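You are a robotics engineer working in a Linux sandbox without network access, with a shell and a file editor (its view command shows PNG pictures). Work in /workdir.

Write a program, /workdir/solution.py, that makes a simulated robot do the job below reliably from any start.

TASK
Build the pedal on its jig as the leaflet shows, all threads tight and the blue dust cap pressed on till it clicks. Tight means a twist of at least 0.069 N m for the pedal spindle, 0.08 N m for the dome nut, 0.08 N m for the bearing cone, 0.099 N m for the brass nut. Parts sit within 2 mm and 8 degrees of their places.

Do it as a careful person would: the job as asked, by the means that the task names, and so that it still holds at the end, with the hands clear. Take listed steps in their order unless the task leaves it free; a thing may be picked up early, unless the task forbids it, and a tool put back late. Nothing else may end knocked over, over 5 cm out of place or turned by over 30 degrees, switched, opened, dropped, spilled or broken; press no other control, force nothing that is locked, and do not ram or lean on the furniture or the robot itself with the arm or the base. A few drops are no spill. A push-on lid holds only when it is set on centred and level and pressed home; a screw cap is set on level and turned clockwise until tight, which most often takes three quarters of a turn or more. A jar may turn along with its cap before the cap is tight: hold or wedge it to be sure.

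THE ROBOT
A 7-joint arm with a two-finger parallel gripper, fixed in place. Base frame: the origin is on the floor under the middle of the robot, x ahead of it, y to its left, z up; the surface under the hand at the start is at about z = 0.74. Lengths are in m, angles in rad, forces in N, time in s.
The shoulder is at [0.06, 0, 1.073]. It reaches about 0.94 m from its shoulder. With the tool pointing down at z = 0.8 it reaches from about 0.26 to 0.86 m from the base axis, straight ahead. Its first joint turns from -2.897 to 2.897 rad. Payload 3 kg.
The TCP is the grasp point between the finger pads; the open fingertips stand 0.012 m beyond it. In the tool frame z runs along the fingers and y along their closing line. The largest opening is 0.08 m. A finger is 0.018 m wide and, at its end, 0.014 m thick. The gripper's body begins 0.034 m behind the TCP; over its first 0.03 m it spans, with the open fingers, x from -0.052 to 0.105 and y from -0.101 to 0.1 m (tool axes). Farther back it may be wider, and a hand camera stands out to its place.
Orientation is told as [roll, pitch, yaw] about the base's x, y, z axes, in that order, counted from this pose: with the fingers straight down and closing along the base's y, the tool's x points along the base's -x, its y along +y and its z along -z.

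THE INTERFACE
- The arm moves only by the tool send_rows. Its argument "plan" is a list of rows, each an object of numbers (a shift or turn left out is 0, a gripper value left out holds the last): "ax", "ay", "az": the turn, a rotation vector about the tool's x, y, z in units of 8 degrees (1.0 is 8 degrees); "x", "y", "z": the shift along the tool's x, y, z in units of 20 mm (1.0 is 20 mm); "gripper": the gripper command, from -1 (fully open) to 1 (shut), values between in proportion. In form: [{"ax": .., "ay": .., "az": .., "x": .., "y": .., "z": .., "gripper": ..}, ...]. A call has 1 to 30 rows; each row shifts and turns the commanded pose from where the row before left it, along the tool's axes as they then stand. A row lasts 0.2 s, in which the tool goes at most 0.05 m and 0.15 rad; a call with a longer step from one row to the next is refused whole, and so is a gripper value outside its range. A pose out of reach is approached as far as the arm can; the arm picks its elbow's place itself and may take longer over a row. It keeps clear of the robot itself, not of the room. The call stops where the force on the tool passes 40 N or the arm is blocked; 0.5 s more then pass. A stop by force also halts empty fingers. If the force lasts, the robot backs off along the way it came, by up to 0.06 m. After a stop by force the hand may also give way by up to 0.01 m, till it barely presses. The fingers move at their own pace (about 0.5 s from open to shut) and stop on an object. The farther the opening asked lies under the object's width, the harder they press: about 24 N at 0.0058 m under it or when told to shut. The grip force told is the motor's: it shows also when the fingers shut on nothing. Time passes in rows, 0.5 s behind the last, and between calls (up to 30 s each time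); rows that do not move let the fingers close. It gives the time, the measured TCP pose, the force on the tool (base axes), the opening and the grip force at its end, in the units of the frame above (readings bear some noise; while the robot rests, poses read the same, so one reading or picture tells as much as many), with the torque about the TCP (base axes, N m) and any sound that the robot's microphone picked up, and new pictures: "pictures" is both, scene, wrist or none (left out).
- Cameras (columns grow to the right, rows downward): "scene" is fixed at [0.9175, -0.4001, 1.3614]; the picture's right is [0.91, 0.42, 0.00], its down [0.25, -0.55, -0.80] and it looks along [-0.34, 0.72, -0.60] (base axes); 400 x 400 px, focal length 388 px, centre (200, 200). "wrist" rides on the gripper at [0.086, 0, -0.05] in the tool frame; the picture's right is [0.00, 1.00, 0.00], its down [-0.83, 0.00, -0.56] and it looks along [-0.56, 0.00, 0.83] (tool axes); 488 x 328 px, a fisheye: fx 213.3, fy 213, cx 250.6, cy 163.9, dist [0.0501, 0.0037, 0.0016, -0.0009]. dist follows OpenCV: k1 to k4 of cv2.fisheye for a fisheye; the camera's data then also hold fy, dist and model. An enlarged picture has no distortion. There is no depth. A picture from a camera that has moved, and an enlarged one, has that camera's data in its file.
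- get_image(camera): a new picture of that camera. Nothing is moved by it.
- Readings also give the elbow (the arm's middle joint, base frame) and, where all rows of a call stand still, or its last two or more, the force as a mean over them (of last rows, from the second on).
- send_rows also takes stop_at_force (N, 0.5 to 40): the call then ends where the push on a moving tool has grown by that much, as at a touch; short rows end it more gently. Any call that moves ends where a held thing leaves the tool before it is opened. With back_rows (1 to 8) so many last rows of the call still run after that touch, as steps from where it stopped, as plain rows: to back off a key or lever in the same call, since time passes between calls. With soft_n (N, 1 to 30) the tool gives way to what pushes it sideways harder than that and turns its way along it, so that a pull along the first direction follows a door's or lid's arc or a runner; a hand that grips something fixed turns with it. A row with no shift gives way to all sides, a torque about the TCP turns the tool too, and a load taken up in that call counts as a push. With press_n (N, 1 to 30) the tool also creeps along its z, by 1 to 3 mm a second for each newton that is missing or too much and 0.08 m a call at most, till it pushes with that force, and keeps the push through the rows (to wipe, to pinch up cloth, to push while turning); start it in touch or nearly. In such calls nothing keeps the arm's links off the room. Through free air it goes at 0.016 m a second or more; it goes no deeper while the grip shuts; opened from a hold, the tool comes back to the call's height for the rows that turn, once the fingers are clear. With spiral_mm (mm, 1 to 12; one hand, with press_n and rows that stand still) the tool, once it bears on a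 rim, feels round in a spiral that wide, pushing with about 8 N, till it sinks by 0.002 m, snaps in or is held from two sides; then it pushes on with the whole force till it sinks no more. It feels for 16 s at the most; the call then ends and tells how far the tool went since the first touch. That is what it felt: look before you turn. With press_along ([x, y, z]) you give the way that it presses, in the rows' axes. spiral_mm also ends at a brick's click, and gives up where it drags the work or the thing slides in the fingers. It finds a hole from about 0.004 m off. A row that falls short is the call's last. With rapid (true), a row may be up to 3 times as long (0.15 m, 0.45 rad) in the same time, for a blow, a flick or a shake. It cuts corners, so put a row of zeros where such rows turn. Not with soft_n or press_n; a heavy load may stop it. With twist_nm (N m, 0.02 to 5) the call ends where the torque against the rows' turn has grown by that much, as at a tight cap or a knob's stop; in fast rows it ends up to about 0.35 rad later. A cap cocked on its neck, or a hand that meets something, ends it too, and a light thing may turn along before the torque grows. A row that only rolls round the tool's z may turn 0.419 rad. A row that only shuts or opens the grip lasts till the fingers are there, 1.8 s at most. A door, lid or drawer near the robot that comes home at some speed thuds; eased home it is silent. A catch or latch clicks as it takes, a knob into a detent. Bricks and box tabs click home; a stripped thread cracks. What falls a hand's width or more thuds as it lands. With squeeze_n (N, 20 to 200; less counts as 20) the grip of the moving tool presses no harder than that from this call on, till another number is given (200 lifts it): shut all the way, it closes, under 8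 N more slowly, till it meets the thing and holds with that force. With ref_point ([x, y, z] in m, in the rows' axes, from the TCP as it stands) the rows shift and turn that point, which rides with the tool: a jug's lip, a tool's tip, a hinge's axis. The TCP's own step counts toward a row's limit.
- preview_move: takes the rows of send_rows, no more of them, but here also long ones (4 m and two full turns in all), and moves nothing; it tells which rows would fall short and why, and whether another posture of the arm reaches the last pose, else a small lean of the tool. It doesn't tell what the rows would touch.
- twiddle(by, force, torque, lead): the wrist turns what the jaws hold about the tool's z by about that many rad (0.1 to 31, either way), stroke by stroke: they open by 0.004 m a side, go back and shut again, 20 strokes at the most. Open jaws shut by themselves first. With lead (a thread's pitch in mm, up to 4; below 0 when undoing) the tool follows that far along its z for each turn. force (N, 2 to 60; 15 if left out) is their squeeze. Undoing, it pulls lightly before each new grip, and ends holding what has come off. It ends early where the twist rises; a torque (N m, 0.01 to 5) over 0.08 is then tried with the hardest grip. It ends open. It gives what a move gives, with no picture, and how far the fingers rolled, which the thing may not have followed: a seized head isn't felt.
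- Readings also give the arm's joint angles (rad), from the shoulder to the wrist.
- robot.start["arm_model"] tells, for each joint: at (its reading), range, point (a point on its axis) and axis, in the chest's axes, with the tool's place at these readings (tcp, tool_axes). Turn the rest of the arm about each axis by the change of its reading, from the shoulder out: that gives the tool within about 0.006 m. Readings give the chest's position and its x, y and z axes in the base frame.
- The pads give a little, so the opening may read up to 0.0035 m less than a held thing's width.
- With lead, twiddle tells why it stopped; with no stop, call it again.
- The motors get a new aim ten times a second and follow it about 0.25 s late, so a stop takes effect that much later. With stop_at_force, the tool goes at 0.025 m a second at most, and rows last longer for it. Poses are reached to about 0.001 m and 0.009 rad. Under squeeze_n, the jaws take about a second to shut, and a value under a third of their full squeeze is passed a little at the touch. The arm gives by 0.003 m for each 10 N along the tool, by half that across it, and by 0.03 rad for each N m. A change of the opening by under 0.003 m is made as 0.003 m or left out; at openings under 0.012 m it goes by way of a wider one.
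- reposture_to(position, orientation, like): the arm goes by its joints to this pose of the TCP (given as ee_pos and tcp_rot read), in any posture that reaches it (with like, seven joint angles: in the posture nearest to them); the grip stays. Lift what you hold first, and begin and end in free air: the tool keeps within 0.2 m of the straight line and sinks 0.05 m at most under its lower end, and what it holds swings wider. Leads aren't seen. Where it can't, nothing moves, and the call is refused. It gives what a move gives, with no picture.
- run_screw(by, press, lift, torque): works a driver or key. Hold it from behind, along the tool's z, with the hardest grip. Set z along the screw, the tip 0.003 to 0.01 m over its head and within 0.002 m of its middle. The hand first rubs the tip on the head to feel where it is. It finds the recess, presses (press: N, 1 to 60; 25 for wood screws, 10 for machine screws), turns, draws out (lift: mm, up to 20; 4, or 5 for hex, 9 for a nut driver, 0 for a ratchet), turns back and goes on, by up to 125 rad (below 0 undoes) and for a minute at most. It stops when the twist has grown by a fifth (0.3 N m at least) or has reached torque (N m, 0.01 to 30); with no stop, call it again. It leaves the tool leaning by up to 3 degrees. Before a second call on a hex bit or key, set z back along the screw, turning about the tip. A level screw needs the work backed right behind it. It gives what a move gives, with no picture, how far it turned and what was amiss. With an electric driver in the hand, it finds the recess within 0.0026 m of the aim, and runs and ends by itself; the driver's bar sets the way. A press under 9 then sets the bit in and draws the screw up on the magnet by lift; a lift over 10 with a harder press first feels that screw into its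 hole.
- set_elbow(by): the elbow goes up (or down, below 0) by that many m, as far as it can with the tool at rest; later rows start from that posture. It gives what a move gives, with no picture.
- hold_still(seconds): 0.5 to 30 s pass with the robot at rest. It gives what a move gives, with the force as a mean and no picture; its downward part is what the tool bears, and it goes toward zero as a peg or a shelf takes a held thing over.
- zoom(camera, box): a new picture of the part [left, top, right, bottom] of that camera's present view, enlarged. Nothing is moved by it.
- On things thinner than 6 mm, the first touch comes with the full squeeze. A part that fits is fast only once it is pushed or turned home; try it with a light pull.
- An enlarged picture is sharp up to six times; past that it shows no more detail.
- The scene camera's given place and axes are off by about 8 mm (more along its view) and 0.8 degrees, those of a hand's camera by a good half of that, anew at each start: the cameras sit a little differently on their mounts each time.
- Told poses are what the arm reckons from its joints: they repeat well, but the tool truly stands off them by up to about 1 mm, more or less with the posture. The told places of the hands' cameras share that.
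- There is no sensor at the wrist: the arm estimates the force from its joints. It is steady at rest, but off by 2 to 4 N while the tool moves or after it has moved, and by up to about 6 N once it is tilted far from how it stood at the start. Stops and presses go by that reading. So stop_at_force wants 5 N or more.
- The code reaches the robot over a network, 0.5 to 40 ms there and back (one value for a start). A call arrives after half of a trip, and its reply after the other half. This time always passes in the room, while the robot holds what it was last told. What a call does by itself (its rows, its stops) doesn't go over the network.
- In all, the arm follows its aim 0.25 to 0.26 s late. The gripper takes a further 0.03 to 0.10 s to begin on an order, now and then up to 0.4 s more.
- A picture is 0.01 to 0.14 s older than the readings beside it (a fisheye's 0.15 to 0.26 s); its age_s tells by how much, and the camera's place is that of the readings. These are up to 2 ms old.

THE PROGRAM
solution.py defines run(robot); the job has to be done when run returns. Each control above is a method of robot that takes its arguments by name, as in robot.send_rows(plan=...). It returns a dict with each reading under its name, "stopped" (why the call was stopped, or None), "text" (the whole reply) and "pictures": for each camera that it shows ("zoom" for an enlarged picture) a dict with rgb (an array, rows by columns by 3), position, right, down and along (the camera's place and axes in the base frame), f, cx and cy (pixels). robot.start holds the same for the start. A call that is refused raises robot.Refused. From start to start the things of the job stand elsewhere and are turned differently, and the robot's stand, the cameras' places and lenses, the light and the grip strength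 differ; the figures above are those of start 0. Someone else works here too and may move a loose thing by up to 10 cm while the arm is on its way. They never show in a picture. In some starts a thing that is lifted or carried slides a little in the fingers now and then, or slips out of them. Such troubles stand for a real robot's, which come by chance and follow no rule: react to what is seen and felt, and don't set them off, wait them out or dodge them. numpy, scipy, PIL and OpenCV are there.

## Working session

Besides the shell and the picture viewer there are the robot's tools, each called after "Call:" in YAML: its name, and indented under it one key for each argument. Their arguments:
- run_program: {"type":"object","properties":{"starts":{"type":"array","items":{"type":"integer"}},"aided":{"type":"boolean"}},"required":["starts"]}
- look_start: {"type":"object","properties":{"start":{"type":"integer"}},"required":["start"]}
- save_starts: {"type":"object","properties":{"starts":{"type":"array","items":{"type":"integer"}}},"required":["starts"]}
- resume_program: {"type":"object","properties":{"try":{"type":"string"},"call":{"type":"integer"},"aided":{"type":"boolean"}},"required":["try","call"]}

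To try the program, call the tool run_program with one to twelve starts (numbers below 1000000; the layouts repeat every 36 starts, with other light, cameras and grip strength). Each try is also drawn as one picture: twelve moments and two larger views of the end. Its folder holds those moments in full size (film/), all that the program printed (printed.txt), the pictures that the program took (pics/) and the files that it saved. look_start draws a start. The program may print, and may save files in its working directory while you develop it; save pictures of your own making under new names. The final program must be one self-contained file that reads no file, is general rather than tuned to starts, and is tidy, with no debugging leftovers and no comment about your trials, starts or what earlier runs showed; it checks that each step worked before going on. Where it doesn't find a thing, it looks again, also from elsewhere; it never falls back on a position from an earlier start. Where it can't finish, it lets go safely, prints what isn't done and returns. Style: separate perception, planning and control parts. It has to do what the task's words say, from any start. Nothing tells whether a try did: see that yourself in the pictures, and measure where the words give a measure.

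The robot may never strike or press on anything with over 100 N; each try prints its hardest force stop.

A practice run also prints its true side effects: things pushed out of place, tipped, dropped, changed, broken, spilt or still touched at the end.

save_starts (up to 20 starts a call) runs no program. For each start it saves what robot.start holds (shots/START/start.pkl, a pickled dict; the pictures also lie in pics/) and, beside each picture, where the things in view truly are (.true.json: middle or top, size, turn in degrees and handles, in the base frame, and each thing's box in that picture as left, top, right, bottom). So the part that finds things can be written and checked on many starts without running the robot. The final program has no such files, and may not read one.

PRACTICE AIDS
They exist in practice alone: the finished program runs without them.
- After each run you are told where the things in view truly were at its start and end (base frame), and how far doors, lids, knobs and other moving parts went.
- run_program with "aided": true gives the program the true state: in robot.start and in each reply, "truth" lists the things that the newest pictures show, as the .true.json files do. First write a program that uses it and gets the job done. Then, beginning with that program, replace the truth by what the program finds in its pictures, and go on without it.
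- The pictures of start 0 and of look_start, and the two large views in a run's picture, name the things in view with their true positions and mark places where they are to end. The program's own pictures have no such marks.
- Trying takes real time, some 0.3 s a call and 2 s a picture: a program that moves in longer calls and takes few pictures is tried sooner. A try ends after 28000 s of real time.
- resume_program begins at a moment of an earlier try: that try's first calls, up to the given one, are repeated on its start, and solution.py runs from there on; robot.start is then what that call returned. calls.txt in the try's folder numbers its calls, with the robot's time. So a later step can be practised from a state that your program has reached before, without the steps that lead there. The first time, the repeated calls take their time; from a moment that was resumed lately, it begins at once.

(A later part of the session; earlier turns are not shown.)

```bash
cd /workdir && cat src/66_build.py
```

```text
# Shifts (mm, ahead of the camera and to its left) with which a part is tried on its mate.
TRIES = ((0, 0), (0, 0), (1, 0), (-1, 0), (0, 1), (0, -1), (2, 0), (-2, 0))
SEATED = 1.5    # mm above its seat up to which a part counts as home
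PROBE = 3.5     # mm by which a part that could tip the pedal is put in before another look


class Builder:
    """Works through the steps of the leaflet."""

    def __init__(self, robot):
        self.refused = robot.Refused
        self.world, self.arm = World(), Arm(robot)
        self.planner = Planner(self.world, self.arm.kinematics)
        self.hand = Hand(self.arm, self.planner)
        self.scout = Scout(robot, self.hand)

    def build(self):
        self.persist(self.scout.first_survey, 2)
        with contextlib.suppress(Trouble, self.refused):
            self.persist(self.prepare, 8)
        for step in STEPS:
            self.persist(functools.partial(self.perform, step), 8)

    def persist(self, task, attempts):
        """Tries a task until it goes through, freeing the hand after each failure."""
        for attempt in range(attempts):
            try:
                if attempt or self.hand.part:
                    self.free_hand()
                return task()
            except (Trouble, self.refused):
                if attempt == attempts - 1:
                    raise

    def free_hand(self):
        """Puts down what the hand carries, or lets go of what it was turning."""
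        if self.hand.part:
            self.set_down()
        else:
            self.arm.grip(min(self.arm.opening + 4 * MM, 0.08))

    def prepare(self):
        """Moves the parts that would be hard to take, or in the way, once the pedal grows."""
        self.scout.account()
        for _ in range(3):
            if not [part for part in self.planner.awkward() if self.clear_away(part)]:
                return

    def find(self, part):
        """Near views of a part. If its place is unknown, it is sought all over the bench and last at its peg."""
        if part.pose is None:
            self.scout.survey()
        part.pose = part.pose or self.world.peg(part)
        return self.scout.look_at(part)

    def clear_away(self, part):
        """Brings a part to a roomy spot and turns it as upright as can be; gives whether it could be moved."""
        moves = 0
        for _ in range(6):
            views = self.find(part)
            if moves and part.uprightness(part.pose) > 0.9:
                break
            plan = self.planner.transfer(part)
            if plan is None:
                other = self.planner.obstacle(part)
                if not (self.clear_away(other) if other else self.sweep(part) or self.drag(part)):
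                    break
            elif moves and part.uprightness(plan.place.tool @ plan.grip.hold) < part.uprightness(part.pose) + 0.3:
                break
            else:
                self.take(part, plan, views)
                self.set_down(plan.place)
                moves += 1
        return moves > 0

    def take(self, part, plan, views):
        stop, part.pose = plan.pick, plan.pose
        eye = (stop.tool.shifted(stop.rise * Z) @ CAMERA_MOUNT).p
        if all(unit(eye - part.centre) @ unit(view.pose.p - part.centre) > 0.9 for view in views):
            views = views + [self.scout.visit(part.pose(part.shape.core[:20]), [eye])]
        self.hand.hover(stop, stop.opening)
        self.scout.confirm(part, views)
        self.hand.take(part, plan.grip, stop.tool.p[2] + stop.rise)

    def set_down(self, stop=None):
        """Leaves the held part at the stop; failing that, on its peg or on a bare spot."""
        hand, part = self.hand, self.hand.part
        for attempt in range(6):
            stop = stop or self.planner.refuge(part, hand.grip, hand.peg if attempt < 4 else None)
            if stop is None:
                break
            goal, top = stop.tool @ hand.grip.hold, stop.tool.p[2] + stop.rise
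            hand.hover(stop)
            leeway = max(2.5 * MM, 0.15 * (part.shape.high - part.shape.low)[2])
            if not self.scout.review_hold() and (hand.bring(goal, stop.rise, 8, leeway) or attempt == 5):
                hand.release(stop.opening)
                part.pose = self.world.toppled(part)
                return hand.rise(max(top, part.pose(part.shape.hull)[:, 2].max() + 0.022))
            hand.rise(top)
            stop = None
        raise Trouble(f'there is no place to put the {part.name} down')

    def sweep(self, part):
        """Pushes a small part out of a corner with a reflector, and puts that back; gives whether there was a way."""
        arm, hand = self.arm, self.hand
        paddle = next((p for p in self.world.loose() if p.name == 'reflector' and self.world.on_peg(p)), None)
        if paddle is None or part.shape.radius > 0.016 or self.planner.transfer(part, self.world.loose()):
            return False
        views = self.find(paddle)
        plan = self.planner.sweep(part, paddle)
        if plan is None:
            return False
        self.take(paddle, plan, views)
        stop = plan.place
        hand.hover(stop)
        self.planner.failures.append(stop.tool)
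        if not self.scout.review_hold() and hand.bring(stop.tool @ plan.grip.hold, stop.rise, 7):
            push, start = stop.onward[-1].p - stop.tool.p, arm.pose.p
            hand.check(arm.shift(push, 4 * MM, stop_at_force=7), may_touch=True)
            part.pose = part.pose.shifted(arm.pose.p - start - BLADE_GAP * unit(push))
            part.pose = self.world.settled(part, part.pose) or part.pose
            hand.check(arm.shift(-BLADE_GAP * unit(push)))
        hand.rise(stop.tool.p[2] + stop.rise)
        self.set_down()
        return True

    def drag(self, part):
        """Draws a part out of a corner under the shut fingertips; gives whether there was a way."""
        arm, hand, stop = self.arm, self.hand, self.planner.drag(part)
        if stop is None:
            return False
        hand.hover(stop, 0)
        self.planner.failures.append(stop.tool)
        hand.check(arm.align(stop.tool.shifted(stop.rise * Z), TIPS * Z))
        if hand.lower(stop.tool.p[2] - 5 * MM, 6, 2 * MM) < 8 * MM:
            start = arm.pose.p
            hand.check(arm.shift(stop.onward[-1].p - stop.tool.p, 3 * MM, stop_at_force=12), may_touch=True)
            part.pose = part.pose.shifted(arm.pose.p - start)
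            part.pose = self.world.settled(part, part.pose) or part.pose
        hand.rise(stop.tool.p[2] + stop.rise)
        return True

    def perform(self, step):
        world, part = self.world, self.world.part_for(step)
        if part.pose is None:
            self.scout.inspect(part, step, step.seat)
        self.scout.account()
        if not world.in_line(part, step, step.release + 1 if step.thread or step.snaps else step.seat + SEATED):
            self.place(part, *self.fetch(part, step))
        if step.thread:
            self.screw(part, step)
        if step.snaps:
            self.press(part, step)
        if not world.in_line(part, step, step.seat + SEATED):
            raise Trouble(f'the {part.name} is not in its seat')
        world.built.append(part)

    def fetch(self, part, step):
        """Takes a part in a grip that suits its step. Gives the way of doing the step and the plan for it."""
        planner, limit = self.planner, EASY
        for attempt in range(4):
            views = self.find(part)
            plan = step.better and planner.fitting(part, step.better)
            way, plan = (step.better, plan) if plan else (step, planner.fitting(part, step, limit))
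            other = None if plan else planner.obstacle(part, step)
            if plan is None and other is None and self.world.on_peg(part):
                plan = planner.fitting(part, step)
            if plan is None and not self.clear_away(other or part):
                plan = planner.fitting(part, step, UTMOST)
            if plan:
                self.take(part, plan, views)
                return way, plan
            limit = UTMOST if attempt > 1 or part.kind.slender else HARD if attempt or not other else EASY
        raise Trouble(f'there is no way to take the {part.name}')

    def place(self, part, step, plan):
        """Puts the held part onto its mate, gives it the first turn if it has a thread, and lets go."""
        arm, hand, world, thread = self.arm, self.hand, self.world, step.thread
        stop = self.insert(part, step, plan.place, plan.grip)
        stopped = None
        if thread:
            axis, start, sweep = (arm.aim @ hand.grip.hold).p, arm.aim, stop.tool.gap(stop.onward[-1])[1]
            sinking = -thread.pitch * MM * sweep / (2 * math.pi) * Z
            turns = [start.turned(-s * sweep * Z, axis).shifted(s * sinking) for s in steps(sweep, 0.13)]
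            stopped = arm.run(turns[1:], squeeze_n=20)
        hand.release(stop.opening)
        expected = thread.bites - thread.pitch / 3 if thread else world.height(part.pose) if step.snaps else step.seat
        part.pose = world.seat(step, expected)
        hand.rise(stop.tool.p[2] + min(stop.rise, 0.04))
        self.scout.inspect(part, step, expected)
        if stopped or not world.in_line(part, step, step.release + 1):
            raise Trouble(f'the {part.name} did not go on')

    def insert(self, part, step, stop, grip):
        """Lines the held part up over its mate and lowers it as far as the stop; gives the stop that it used."""
        hand, world = self.hand, self.world
        depth, tries = world.seat(step, step.entry).inv() @ stop.tool @ grip.hold, list(TRIES)
        for _ in range(len(TRIES) + 4):
            hand.hover(stop)
            slid, shown, entry = self.scout.review_entry(step)
            world.move_mate(step, entry)
            if slid:
                stop = self.planner.install(self.planner.space(), part, hand.grip, step)
                if stop is None:
                    break
                depth = world.seat(step, step.entry).inv() @ stop.tool @ hand.grip.hold
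                continue
            yaw, (ahead, left) = facing(self.arm.pose), tries.pop(0)
            shift = (ahead * along(yaw) + left * along(yaw + math.pi / 2)) * (0.6 if step.deepest else 1) * MM
            if self.slide_on(step, (entry @ depth).shifted(shift), shown):
                return stop
            hand.rise(stop.tool.p[2] + stop.rise)
            if not tries:
                break
        raise Trouble(f'the {part.name} does not go onto its place')

    def slide_on(self, step, target, shown):
        """Takes the held part from just over its mate straight down to the target; gives whether it went on."""
        arm, hand, world, hold = self.arm, self.hand, self.world, self.hand.grip.hold
        tool, sunk = target @ hold.inv(), (step.entry - world.height(target)) * MM
        hand.check(arm.align(tool.shifted((sunk + 3 * MM) * Z), hold.p, fine=bool(step.deepest)))
        if step.lean and hand.lower(tool.p[2] + 8 * MM, 13) < 2 * MM:
            foot = world.jig.pose.p - target.p
            hand.check(arm.align(tool.shifted([*foot[:2], 8 * MM]), hold.p))
        if step.deepest and (hand.lower(tool.p[2] + sunk - PROBE * MM, 8) > 1.2 * MM or self.tipped(step, shown)):
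            return False
        if step.thread:
            hand.lower(tool.p[2] - 2.5 * MM, 7, 2 * MM)
        else:
            hand.lower(tool.p[2] + (0 if step.lean else 0.5) * MM, 13, 2.5 * MM)
        return world.height(arm.pose @ hold) < step.release + 1

    def tipped(self, step, shown):
        """Whether the held part has pushed its mate over instead of going in."""
        _, still_shown, entry = self.scout.review_entry(step, entered=True)
        return still_shown < 0.7 * shown or entry.gap(self.world.seat(step, step.entry))[0] > 2.5 * MM

    def screw(self, part, step):
        """Runs a part down its thread in quick strokes, and tightens it with strokes that feel the twist."""
        arm, hand, world, thread = self.arm, self.hand, self.world, step.thread
        stop = self.planner.screwing(self.planner.space([part]), step)
        if stop is None:
            raise Trouble(f'there is no room to turn the {part.name}')
        height, advance = world.height(part.pose), thread.pitch / 3

        def start():
            return stop.tool.shifted((thread.level(height) - thread.level(step.seat)) * MM * Z)

        above = Pose(part.pose(part.shape.high[2] * Z) + (TIPS + 6 * MM) * Z, stop.tool.R)
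        hand.travel(above, stop.joints, stop.opening)
        hand.check(arm.align(above, TIPS * Z))
        stop.tool = Pose([*arm.aim.p[:2], stop.tool.p[2]], stop.tool.R)
        if hand.lower(start().p[2], 10) > 2.5 * MM:
            raise Trouble(f'the fingers do not pass the {part.name}')
        while (strokes := min(9, int((height - step.seat - 0.9) / advance))) > 0:
            before = height
            for _ in range(strokes):
                hand.stroke((thread.level(height) - thread.level(height - advance)) * MM, stop.opening)
                height -= advance
            view = self.scout.picture(part.pose(part.shape.hull), 0.012)
            score, part.pose = self.scout.locate(part, step, [view], height)
            if score < LIKELY or strokes > 3 and world.height(part.pose) > (before + height) / 2 + 0.3:
                hand.rise(above.p[2])
                self.scout.inspect(part, step, height)
                if part.pose and world.height(part.pose) > thread.bites:
                    self.place(part, *self.fetch(part, step))
                raise Trouble(f'the {part.name} does not run down its thread')
            height = min(world.height(part.pose), before - advance)
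            hand.check(arm.move(start()))
        for _ in range(14):
            if arm.twiddle(by=SWEEP, lead=thread.pitch, torque=thread.torque, force=15):
                hand.rise(above.p[2])
                return self.scout.inspect(part, step, step.seat)
            height = max(height - advance, step.seat)
            hand.check(arm.move(start(), turn=0.14, openings=[(0, stop.opening)]))
        hand.rise(above.p[2])
        raise Trouble(f'the {part.name} does not get tight')

    def press(self, part, step):
        """Presses a part home with the shut fingertips."""
        arm, hand = self.arm, self.hand
        stop = self.planner.pressing(self.planner.space([part]), step)
        if stop is None:
            raise Trouble(f'there is no room to press the {part.name}')
        hand.hover(stop, 0)
        hand.check(arm.align(stop.tool.shifted(stop.rise * Z), TIPS * Z))
        for force in (28, 36):
            if not self.snapped():
                hand.lower(stop.tool.p[2] - 0.014, force, 1.5 * MM)
                hand.rise(stop.tool.p[2] + stop.rise)
        self.scout.inspect(part, step, step.seat)
        if not self.snapped():
            raise Trouble(f'the {part.name} did not click')

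    def snapped(self):
        return any('snap' in sound or 'click' in sound for sound in self.arm.sounds)

    def withdraw(self):
        """Ends with the hand empty, open and well above the bench."""
        hand = self.hand
        with contextlib.suppress(Trouble, self.refused):
            self.persist(self.free_hand, 3)
        if hand.part:
            with contextlib.suppress(Trouble):
                hand.lower(self.world.level, 6, 2.5 * MM)
                hand.release(hand.grip.width + 6 * MM)
        hand.rise(max(self.arm.pose.p[2], self.world.level + 0.26))


def run(robot):
    builder = Builder(robot)
    for task in (builder.build, builder.withdraw):
        try:
            task()
        except (Trouble, robot.Refused) as trouble:
            print(f'Stopped: {trouble}.')
    left = [step.part for step in STEPS[len(builder.world.built):]]
    print(f'Not done: {", ".join(left)}.' if left else 'The pedal is built.')
```

```bash
cd /workdir && cat src/44_grasp.py
```

```text
@dataclass(eq=False)
class Grip:
    """One way in which the jaws can hold a kind of part."""

    hold: Pose          # the part in the tool's frame
    contact: np.ndarray     # the point of the part that lies between the pads
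    width: float
    cost: float = 0


@dataclass
class Stop:
    """A place where the jaws open or shut, reached by a straight way down."""

    tool: Pose
    rise: float         # length of the way down
    opening: float
    joints: np.ndarray
    cost: float
    onward: list        # poses through which the tool goes on from there


@dataclass
class Plan:
    pose: Pose          # the part's pose as the grip takes it
    grip: Grip
    pick: Stop
    place: Stop

    @property
    def cost(self):
        return self.grip.cost + self.pick.cost + self.place.cost


# Points of the pad (tool's x and z, mm) that can take the contact, and what each costs.
PADS = ((0, 4, 0), (0, 8, 0.3), (4.5, 8.5, 0.9), (-4.5, 8.5, 0.9), (5, 9.3, 2), (-5, 9.3, 2), (0, 10.5, 3),
        (5.5, 10.3, 4), (-5.5, 10.3, 4))
# Gap between each open finger and the part, margin to other things, and what each costs.
ROOMS = ((5 * MM, 3.5 * MM, 0), (3 * MM, 1.6 * MM, 0.9), (4 * MM, 0.8 * MM, 2), (1.8 * MM, 0.8 * MM, 3))
EASY, HARD, UTMOST = 6, 18, 40  # costs of plans that are taken at once, after a detour, and if nothing else helps
HOVER = 22          # mm over its mate at which a part is looked at; it may have slid down in the jaws
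BLADE_GAP = 2.5 * MM    # between a part and the blade that comes down behind it
QUARTERS = (0.25, 0.5, 0.75, 1)


@functools.cache
def grips(kind):
    found = []
    ranked = [*enumerate(kind.pinches), *enumerate(kind.makeshifts, 6)]
    for i, (line, width, points) in ranked:
        down = X if line[2] else -Z
        base = np.column_stack([np.cross(line, down), line, down])
        for j, point in enumerate(np.array(points) * MM):
            sides = (0, 180) if line[2] or point[:2].any() else (0,)
            for lean, side in itertools.product(range(-180, 180, 5), sides):
                R = base @ rot(lean * DEG * Y) @ rot(side * DEG * Z)
                for x, z, cost in PADS:
                    hold = Pose(point - R @ [x * MM, 0, z * MM], R).inv()
                    found.append(Grip(hold, point, width * MM, 1.5 * i + 0.5 * j + cost))
    return found


def lean_of(tool):
    return math.acos(np.clip(-tool.R[2, 2], -1, 1))


def wrist_cost(joints):
    """Prefers postures with the last joint near the middle of its range and the arm at ease."""
    return 0.08 * (joints[6] + 0.785) ** 2 + 0.15 * joints[2] ** 2 + strain(joints)


def shaft(tool):
    """Poses on the straight way down to one."""
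    return [tool.shifted(height * MM * Z) for height in (0, 7, 15, 30, 50, 80, 120)]


def cheapest_stop(stops):
    return min(filter(None, stops), key=lambda stop: stop.cost, default=None)


class Planner:
    """Finds grips that suit both the place where a part lies and the place where it is to go."""

    def __init__(self, world, kinematics, caution=0.0):
        self.world, self.kinematics = world, kinematics
        self.caution = caution  # room that the hand's body wants wherever it takes a part
        self.failures = []      # tool poses at which something went wrong

    def space(self, without=()):
        return Space(self.world, self.kinematics, self.world.bodies(without))

    def doubt(self, tool):
        """The cost of going where something went wrong before."""
        return sum(4 for failed in self.failures if np.dot(tool.gap(failed), (50, 3)) < 1)

    def fitting(self, part, step, limit=HARD, ignoring=()):
        """The best way to take a part straight to its step, or None."""
        space = self.space([part, *ignoring])
        return self.cheapest(space, part, lambda grip: self.lean_cost(grip, step.lean),
                             lambda grip: self.install(space, part, grip, step), limit)

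    def transfer(self, part, ignoring=()):
        """The best way to take a part to a roomy spot and leave it there more upright, or None."""
        space = self.space([part, *ignoring])
        spots = self.spots(part, space)
        plan = self.cheapest(space, part, lambda grip: self.landing(grip, part.kind)[0],
                             lambda grip: next(self.set_downs(space, part, grip, spots), None), 60)
        if plan and (plan.place.tool @ plan.grip.hold).tilt > 45 * DEG:
            least = math.inf
            for stop in itertools.islice(self.set_downs(space, part, plan.grip, spots), 30):
                pose = stop.tool @ plan.grip.hold
                cost = self.prospect(space, part, self.world.settled(part, pose) or pose)
                if cost + stop.cost < least:
                    plan.place, least = stop, cost + stop.cost
                if cost < 1:
                    break
        return plan

    def prospect(self, space, part, pose, depth=15):
        """How much dearer than in the open it will be to turn the part up from that pose."""
        def ending(grip):
            return self.lean_cost(grip) if part.kind.slender else self.landing(grip, part.kind)[0]

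        alone = Space(self.world, self.kinematics, [(part.shape, pose)])
        options = sorted(((cost + ending(grip), seen_as, grip)
                          for cost, seen_as, grip in self.candidates(part.kind, pose)), key=rating)
        options = list(itertools.islice((option for option in options if self.clasps(alone, *option[1:])), depth))
        feasible = (cost - options[0][0] for cost, seen_as, grip in options if self.pick(space, alone, seen_as, grip))
        return HARD if self.world.covered(part, pose) else next(feasible, HARD)

    def obstacle(self, part, step=None):
        """Another loose part without which this one could be moved, or fitted with ease; or None."""
        world = self.world
        near = world.seat(step).p if step else part.centre
        others = world.strays() if step else [other for other in world.loose() if other.pose and not other.kind.slender]
        others = [other for other in others if other is not part and np.linalg.norm((other.centre - near)[:2]) < 0.16]
        for other in sorted(others, key=lambda other: (world.on_peg(other), np.linalg.norm(other.centre - near))):
            if self.fitting(part, step, EASY, [other]) if step else self.transfer(part, [other]):
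                return other
        return None

    def awkward(self):
        """Rehearses the steps to come. Gives the stray parts that would be hard to take or in the way."""
        world = copy.copy(self.world)
        world.parts = [part if part in world.built else copy.copy(part) for part in world.parts]
        world.built = list(world.built)
        real, found = dict(zip(world.parts, self.world.parts)), []
        rehearsal = Planner(world, self.kinematics, caution=9 * MM)
        for step in STEPS[len(world.built):]:
            part = world.part_for(step)
            if part in world.strays() and not rehearsal.fitting(part, step, EASY):
                found.append(rehearsal.obstacle(part, step) or part)
                found[-1].pose = None
            part.pose = world.seat(step)
            world.built.append(part)
        return [real[part] for part in found]

    def cheapest(self, space, part, least_cost, place, limit):
        """The best plan that costs less than the limit. `place` gives the stop where a grip ends."""
        if self.world.covered(part, part.pose):
            return None
        alone = Space(self.world, self.kinematics, [(part.shape, part.pose)])
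        place, best, patience = functools.cache(place), None, 20
        options = [(cost + least_cost(grip), pose, grip) for cost, pose, grip in self.candidates(part.kind, part.pose)]
        for bound, pose, grip in sorted(options, key=rating):
            if bound > limit or patience == 0:
                break
            pick = self.pick(space, alone, pose, grip)
            if pick and place(grip):
                plan, patience = Plan(pose, grip, pick, place(grip)), patience - 1
                if plan.cost < limit:
                    best, limit = plan, plan.cost
        return best

    def candidates(self, kind, pose):
        """Grips of a part in that pose that keep the hand above the table, with their least costs."""
        if not kind.period:
            toward = pose.R[2] if 10 * DEG < pose.tilt < 170 * DEG else self.world.jig.pose.R[:, 0] @ pose.R
            pose = pose @ Pose(R=rot(heading(toward) * Z))
        options = grips(kind)
        tools = [grip.hold.inv() for grip in options]
        Rs, ps = np.array([tool.R for tool in tools]), np.array([tool.p for tool in tools])
        outline = np.vstack([HAND.hull, FINGERS[1].hull, FINGERS[-1].hull])
        found = []
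        for twin in kind.twins:
            seen_as = pose @ twin
            ups = seen_as.R[2] @ Rs
            lean, slant = np.arccos(np.clip(-ups[:, 2], -1, 1)), np.arcsin(np.clip(np.abs(ups[:, 1]), 0, 1))
            low = (ups @ outline.T).min(1) + seen_as(ps)[:, 2]
            for i in np.flatnonzero((lean < 66 * DEG) & (slant < 32 * DEG) & (low > self.world.level + 0.4 * MM)):
                found.append((options[i].cost + self.pick_cost(lean[i], slant[i]), seen_as, options[i]))
        return found

    @staticmethod
    def pick_cost(lean, slant):
        return (lean / (30 * DEG)) ** 2 + lean / (60 * DEG) + (slant / (15 * DEG)) ** 2

    @staticmethod
    def lean_cost(grip, lean=0):
        """The cost of a grip that holds the part upright with the hand at another lean (degrees) than that one."""
        off = abs(lean_of(grip.hold) / DEG - lean)
        return (off / 25) ** 2 + off / 30 + 0.4 * (off > 1) if off < (11 if lean else 96) else math.inf

    @staticmethod
    def room(space, tools, width):
        """The best opening with which the hand fits at all the poses, and its cost; or None."""
        def fitting(gap, margin, cost):
            opening = width and min(max(width + 2 * gap, 0.0125), 0.08)
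            return all(space.hand_fits(tool, opening, margin) for tool in tools) and (opening, cost)

        tightest = fitting(*ROOMS[-1])
        return next(filter(None, itertools.starmap(fitting, ROOMS[:-1])), tightest) if tightest else None

    @staticmethod
    def shade(space, tool, points):
        """The share of the points that other things hide from the hand's camera."""
        return np.mean(hidden_from((tool @ CAMERA_MOUNT).p, points, space.bodies))

    def stop(self, space, tool, rise, width, cost, onward=()):
        """The stop at a tool pose, if the hand and the arm can get down to it."""
        room = self.kinematics.within_reach(tool) and self.room(space, shaft(tool) + list(onward), width)
        if not room:
            return None
        top = tool.shifted(rise * Z)
        joints = space.posture(top)
        postures = joints is not None and self.kinematics.follow(joints, between(top, tool, 0.05, 1) + list(onward))
        if not postures or not space.arm_fits(postures[-1]) or space.traps(top, joints):
            return None
        cost += room[1] + max(self.doubt(tool), self.doubt(top)) + max(map(wrist_cost, [joints, postures[-1]]))
        return Stop(tool, rise, room[0], joints, cost, onward)

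    @staticmethod
    def clasps(alone, pose, grip):
        """Whether the hand can have that grip without meeting the part elsewhere, or the floor."""
        return alone.hand_fits(pose @ grip.hold.inv(), grip.width + 1.4 * MM, 0.4 * MM)

    def pick(self, space, alone, pose, grip):
        tool, (shape, _) = pose @ grip.hold.inv(), alone.bodies[0]
        if not (self.kinematics.within_reach(tool) and space.hand_fits(tool, grip.width + 3.6 * MM, 0.8 * MM)
                and self.clasps(alone, pose, grip)):
            return None
        if self.caution and space.touches(HAND, tool, self.caution, 0):
            return None
        rise = max(pose(shape.hull)[:, 2].max() - tool.p[2] + 0.022, 0.02)
        cost = self.pick_cost(lean_of(tool), math.asin(abs(tool.R[2, 1])))
        stop = self.stop(space, tool, rise, grip.width, cost)
        if stop is None or not all(alone.hand_fits(tool.shifted(s * rise * Z), stop.opening) for s in (0.25, 0.5, 0.75)):
            return None
        stop.cost += 3 * self.shade(space, tool.shifted(rise * Z), pose(shape.core[:12]))
        return stop

    def install(self, space, part, grip, step):
        """The best stop at which the hand can let a part go onto the pedal."""
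        world = self.world
        depth = step.release - (step.deepest or step.seat)
        heights = step.release - depth * steps(depth, 2.5 if depth > 5 else 1)
        seats = [world.seat(step, height) for height in heights]
        crowd = Space(world, self.kinematics, [body for body in world.bodies(world.fixed()) if body in space.bodies])
        if any(crowd.touches(part.shape, seat, 3 * MM) for seat in seats[::-3]):
            return None
        if step.thread:
            return self.first_stroke(space, step, grip)
        found = []
        for turn in part.kind.turns[::1 if part.kind.period else 2]:
            tools = [seat @ turn @ grip.hold.inv() for seat in seats]
            for gap, margin, _ in ROOMS:
                free = list(itertools.takewhile(lambda tool: space.hand_fits(tool, grip.width + 2 * gap, margin), tools))
                if free:
                    cost = 1.2 * (len(tools) - len(free)) / (len(tools) - 1) + self.lean_cost(grip, step.lean)
                    cost += 0.2 * abs(tools[0].R[:, 1] @ world.jig.pose.R[:, 0])
                    found.append((cost, free[-1], (step.entry + HOVER - heights[len(free) - 1]) * MM))
        best = None
        for cost, tool, rise in sorted(found, key=rating):
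            stop = (best is None or cost < best.cost) and self.stop(space, tool, rise, grip.width, cost)
            if stop:
                stop.cost += self.shade(space, tool, seats[-1](part.shape.core[:12]))
                best = stop if best is None or stop.cost < best.cost else best
        return best

    def first_stroke(self, space, step, grip):
        """The stop at which a held part meets its thread, with room to give it the first turn."""
        tool = self.world.seat(step, step.thread.bites) @ grip.hold.inv()
        for extra, middles, sweep in ((0, (0, 180), SWEEP), (1, (90, 270), SWEEP), (2, (45, 135, 225, 315), SWEEP),
                                      (EASY, range(0, 360, 30), SWEEP / 3)):
            stop = self.stroke(space, step, tool, grip.width, middles, sweep)
            if stop:
                stop.cost += extra + self.lean_cost(grip, step.lean)
                return stop
        return None

    def screwing(self, space, step):
        """The stop from which the later strokes on a thread begin, at their lowest."""
        tool = Pose(self.world.seat(step, step.thread.level(step.seat)).p, tool_axes(0))
        return self.stroke(space, step, tool, KINDS[step.part].pinches[0][1] * MM, (0, 180))

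    def stroke(self, space, step, tool, width, middles, sweep=SWEEP):
        """The best stop for a stroke about the thread's axis that is centred on one of the headings."""
        axis, found = self.world.seat(step).p, []
        for middle in middles:
            start = tool.turned((self.world.jig.pose.yaw + middle * DEG + sweep / 2 - facing(tool)) * Z, axis)
            turned = [start.turned(-share * sweep * Z, axis) for share in QUARTERS]
            found.append(self.stop(space, start, (step.entry + HOVER - step.thread.bites) * MM, width, 0, turned))
        return cheapest_stop(found)

    def pressing(self, space, step):
        """The stop at which the shut fingertips rest on top of a part that is in its seat."""
        top = self.world.seat(step).p + (KINDS[step.part].shape.high[2] + TIPS) * Z
        found = [self.stop(space, Pose(top, tool_axes(yaw * DEG)), 0.02, 0, 0) for yaw in range(0, 360, 45)]
        return cheapest_stop(found)

    @staticmethod
    @functools.cache
    def landing(grip, kind):
        """The cost, the hand's lean and the TCP's height for setting a part down as upright as can be."""
        size = kind.shape.high - kind.shape.low
        flat = size[2] < 0.1 * size[0]
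        leans = (np.arange(-70, 71, 5) if flat else np.arange(-55, 56, 5)) * DEG
        ups = np.stack([-np.sin(leans), 0 * leans, -np.cos(leans)], 1)
        resting = -(ups @ grip.hold(kind.shape.hull).T).min(1)
        lowest = np.minimum((ups @ HAND.hull.T).min(1) - 3 * MM, (ups @ FINGERS[1].hull.T).min(1) - 1.2 * MM)
        drops = np.maximum(-lowest - resting, 0)
        best = math.inf, 0, 0
        for i in np.flatnonzero(drops <= (3.5 * MM if size[2] < 0.035 else 0)):
            up = ups[i] @ grip.hold.R
            rest = kind.nearest_rest(up)
            topple, on_end = math.acos(min(1, rest @ up)) / DEG, abs(rest[2]) > 0.9
            stays = topple < (6 if on_end and size[2] > 0.035 else 72 if flat else 26)
            stays = stays and not (on_end and kind.slender)
            tilt = 1 - (abs(rest[2]) if kind.reversible else rest[2])
            cost = 100 * (not stays) + 17 * tilt + 0.15 * topple + 0.5 * drops[i] / MM + (leans[i] / (30 * DEG)) ** 2
            best = min(best, (cost, leans[i], resting[i] + drops[i]))
        return best

    def spots(self, part, space):
        """Bare places on the table within easy reach, roomiest first."""
        world, points = self.world, self.world.jig.pose(0.02 * lattice(19, 15, 0))

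        def distance(others):
            return cKDTree(np.reshape(others, (-1, 3))[:, :2]).query(points[:, :2])[0]

        edge = np.array([cv2.pointPolygonTest(np.float32(world.table[:, :2]), point[:2], True) for point in points])
        gap, tall = distance(space.cloud) - part.shape.radius / 2, distance(space.cloud[space.heights > world.level + 0.04])
        reach, from_jig = distance(self.kinematics.shoulder), distance(world.jig.pose.p)
        merit = np.minimum(gap, 0.05) + 0.5 * np.minimum(tall, 0.11) + 0.4 * np.minimum(edge, 0.09) - 0.03 * from_jig \
            - 0.4 * np.maximum(np.abs(reach - 0.57) - 0.1, 0)
        if part.shape.high[2] > 0.04:
            merit += 0.5 * np.minimum(distance([other.centre for other in world.strays() if other is not part]), 0.13)
        if part.pose is not None and part.uprightness(part.pose) > 0.9:
            merit[distance(part.centre) < 0.05] -= 0.1
        merit[(edge < 0.045) | (gap < 0.02) | (from_jig < 0.1) | (reach > 0.76)] = -np.inf
        found = []
        while len(found) < 6 and merit.max() > -np.inf:
            found.append(points[merit.argmax()])
            merit[np.linalg.norm(points - found[-1], axis=1) < 0.045] = -np.inf
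        return found

    def set_downs(self, space, part, grip, spots):
        """The stops at which the hand can leave a part on the table, spot by spot, the better ones first."""
        cost, lean, height = self.landing(grip, part.kind)
        for rank, spot in enumerate(spots if cost < math.inf else []):
            found = []
            for yaw in heading(spot - self.kinematics.shoulder) + np.arange(-180, 180, 30) * DEG:
                tool = Pose(spot + (height + 0.3 * MM) * Z, tool_axes(yaw, lean))
                tool = tool.shifted((spot - (tool @ grip.hold)(part.shape.centre)) * [1, 1, 0])
                found.append(self.stop(space, tool, 0.02, grip.width, cost + 0.3 * rank))
            yield from sorted(filter(None, found), key=lambda stop: stop.cost)

    def refuge(self, part, grip, peg):
        """A stop at which a held part goes back into the pose that it had on its peg, or else onto a bare spot."""
        space = self.space()
        stops = [self.stop(space, peg @ turn @ grip.hold.inv(), 0.04, grip.width, 0) for turn in part.kind.turns if peg]
        return cheapest_stop(stops) or next(self.set_downs(space, part, grip, self.spots(part, space)), None)

    def slides(self, space, part, means):
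        """Straight slides that free a part, the cheapest first: the cost, a pose of what moves it, and the shift.

        `means` gives, for a shift, the costs and poses of the ways in which the part could be moved by that.
        """
        floor, found = self.world.floor(part.centre), []
        for angle in np.arange(0, 360, 10) * DEG:
            for length in np.arange(5, 75, 5) * MM:
                shift = length * along(angle)
                end = part.pose.shifted(shift)
                blocked = any(space.touches(part.shape, end.shifted(lift * MM * Z), 0, -DECK) for lift in (1.5, 3.5, 5.5))
                ways = not blocked and means(shift)
                if not ways:
                    break
                if np.ptp(self.world.floor(end(part.shape.centre) + 4 * MM * lattice(1, 1, 0))) < MM:
                    fall = max(floor - np.percentile(self.world.floor(end(part.shape.core)), 80), 0)
                    dearer = self.prospect(space, part, end.shifted(-fall * Z), 500)
                    if dearer < HARD:
                        found += [(cost + dearer + 20 * length + 4 * (fall > MM), pose, shift) for cost, pose in ways]
                    if dearer < 3:
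                        break
        return sorted(found, key=rating)

    def sweep(self, part, paddle):
        """The best way to take a reflector and push a small part with it to where the jaws can reach that."""
        space, blade = self.space([part, paddle]), paddle.shape

        def blades(shift):
            way, length, height = unit(shift), np.linalg.norm(shift) + BLADE_GAP, self.world.floor(part.centre) + 1.5 * MM
            rear = ((part.pose(part.shape.hull) - part.centre) @ way).min() - BLADE_GAP - blade.high[0]
            behind = upright([*(part.centre + rear * way)[:2], height], heading(way))
            starts = [(abs(off) / 2, behind @ Pose(off * MM * Y)) for off in (0, 2, -2, 4, -4)]
            return [(cost, start) for cost, start in starts if not any(
                space.touches(blade, start.shifted(share * length * way), MM, 0) for share in steps(length, 4 * MM))]

        def push(grip, cost, start, shift):
            tool, stroke = start @ grip.hold.inv(), shift + BLADE_GAP * unit(shift)
            return self.stop(space, tool, 0.025, grip.width, cost, [tool.shifted(share * stroke) for share in QUARTERS])

        def place(grip):
            stops = (push(grip, cost, start @ turn, shift) for cost, start, shift in slides for turn in paddle.kind.turns)
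            return cheapest_stop(itertools.islice(filter(None, stops), 4))

        slides = self.slides(space, part, blades)
        return self.cheapest(self.space([paddle]), paddle, lambda grip: slides[0][0], place, UTMOST) if slides else None

    def drag(self, part):
        """The best stop from which the shut fingertips can draw a part along to where the jaws can reach it."""
        space = self.space([part])
        presses = [(cost, tool) for cost, tool in sorted(self.presses(part), key=rating)
                   if self.kinematics.within_reach(tool) and self.room(space, shaft(tool), 0)]

        def fingers(shift):
            free = ((cost, tool) for cost, tool in presses
                    if all(space.hand_fits(tool.shifted(share * shift), 0) for share in QUARTERS[::-1]))
            return list(itertools.islice(free, 8))

        stops = (self.stop(space, tool, 0.02, 0, cost, [tool.shifted(share * shift) for share in QUARTERS])
                 for cost, tool, shift in self.slides(space, part, fingers) if self.room(space, shaft(tool.shifted(shift)), 0))
        return cheapest_stop(itertools.islice(filter(None, stops), 40))

    def presses(self, part):
        """The costs and poses with which the shut fingertips rest on top of a part."""
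        alone, skin = Space(self.world, self.kinematics, [(part.shape, part.pose)]), part.pose(part.shape.skin)
        size = part.shape.high - part.shape.low
        length = part.pose.R[:, size.argmax()] * (size.max() - 8 * MM)
        for share in steps(np.linalg.norm(length), 0.015) - 0.5:
            spot = part.centre + share * length
            top = skin[np.argmax(skin[:, 2] - 0.3 * np.linalg.norm((skin - spot)[:, :2], axis=1))]
            for yaw, lean, aside in itertools.product(np.arange(0, 360, 15) * DEG, (0, 15, -15, 30, -30, -45), (0, 1, -1)):
                R = tool_axes(yaw, lean * DEG)
                tool = Pose(top - R @ [8.4 * MM * np.sign(-R[2, 0].round(3)), 0.01 * aside, TIPS], R)
                if alone.hand_fits(tool.shifted(MM * Z), 0, 0.1 * MM):
                    yield 2 * abs(share) + 2 * abs(aside) + self.pick_cost(abs(lean) * DEG, 0), tool

    def station(self, space, eye, yaw, lean=0.0):
        """A tool pose and posture with the camera at a point, or as little nearer the robot as need be."""
        R = tool_axes(yaw, lean)
        inward = unit((self.kinematics.shoulder - eye) * [1, 1, 0])
        for shift in (0, 0.03, 0.06, -0.03, 0.1, -0.06, 0.15, -0.1, 0.2, -0.15, -0.2, -0.26):
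            tool = Pose(eye + shift * inward - R @ CAMERA_MOUNT.p, R)
            joints = space.posture(tool) if space.hand_fits(tool, 0.08, 12 * MM) else None
            if joints is not None:
                return tool, joints
        return None

    def viewpoint(self, space, points, joints, other_eyes=()):
        """A tool pose and posture for a clear, near look at the points, from another side than the other eyes."""
        centre, top = points.mean(0), points[:, 2].max()
        options = []
        for yaw, (back, lean), height in itertools.product(
                np.arange(0, 360, 20) * DEG, ((0.01, 0), (0.06, 0), (0.06, 20), (0, -15)), (0.035, 0.07, 0.11, 0.16, 0.22)):
            tool = Pose([*(centre - back * along(yaw))[:2], top + height], tool_axes(yaw, lean * DEG))
            sight = (tool @ CAMERA_MOUNT).p - centre
            cost = 14 * np.linalg.norm(sight) + abs(lean) / 40 + 3 * max(0, 0.6 - unit(sight)[2])
            for other_eye in other_eyes:
                apart = math.acos(np.clip(unit(sight) @ unit(other_eye - centre), -1, 1))
                cost += 5 * max(0, 0.75 - apart) + 0.3 * apart
            options.append((cost, tool))
        best = math.inf, None
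        for cost, tool in sorted(options, key=rating):
            way_down = (space.hand_fits(tool.shifted(height * Z), 0.08, 10 * MM) for height in (0, 0.03, 0.06))
            if cost < best[0] and self.kinematics.within_reach(tool) and all(way_down):
                cost += 5 * self.shade(space, tool, points) + self.doubt(tool)
                posture = space.posture(tool) if cost < best[0] else None
                if posture is not None and not space.traps(tool, posture):
                    cost += 0.15 * abs(posture - joints).max() + strain(posture)
                    best = min(best, (cost, (tool, posture)), key=rating)
        return best[1]
```

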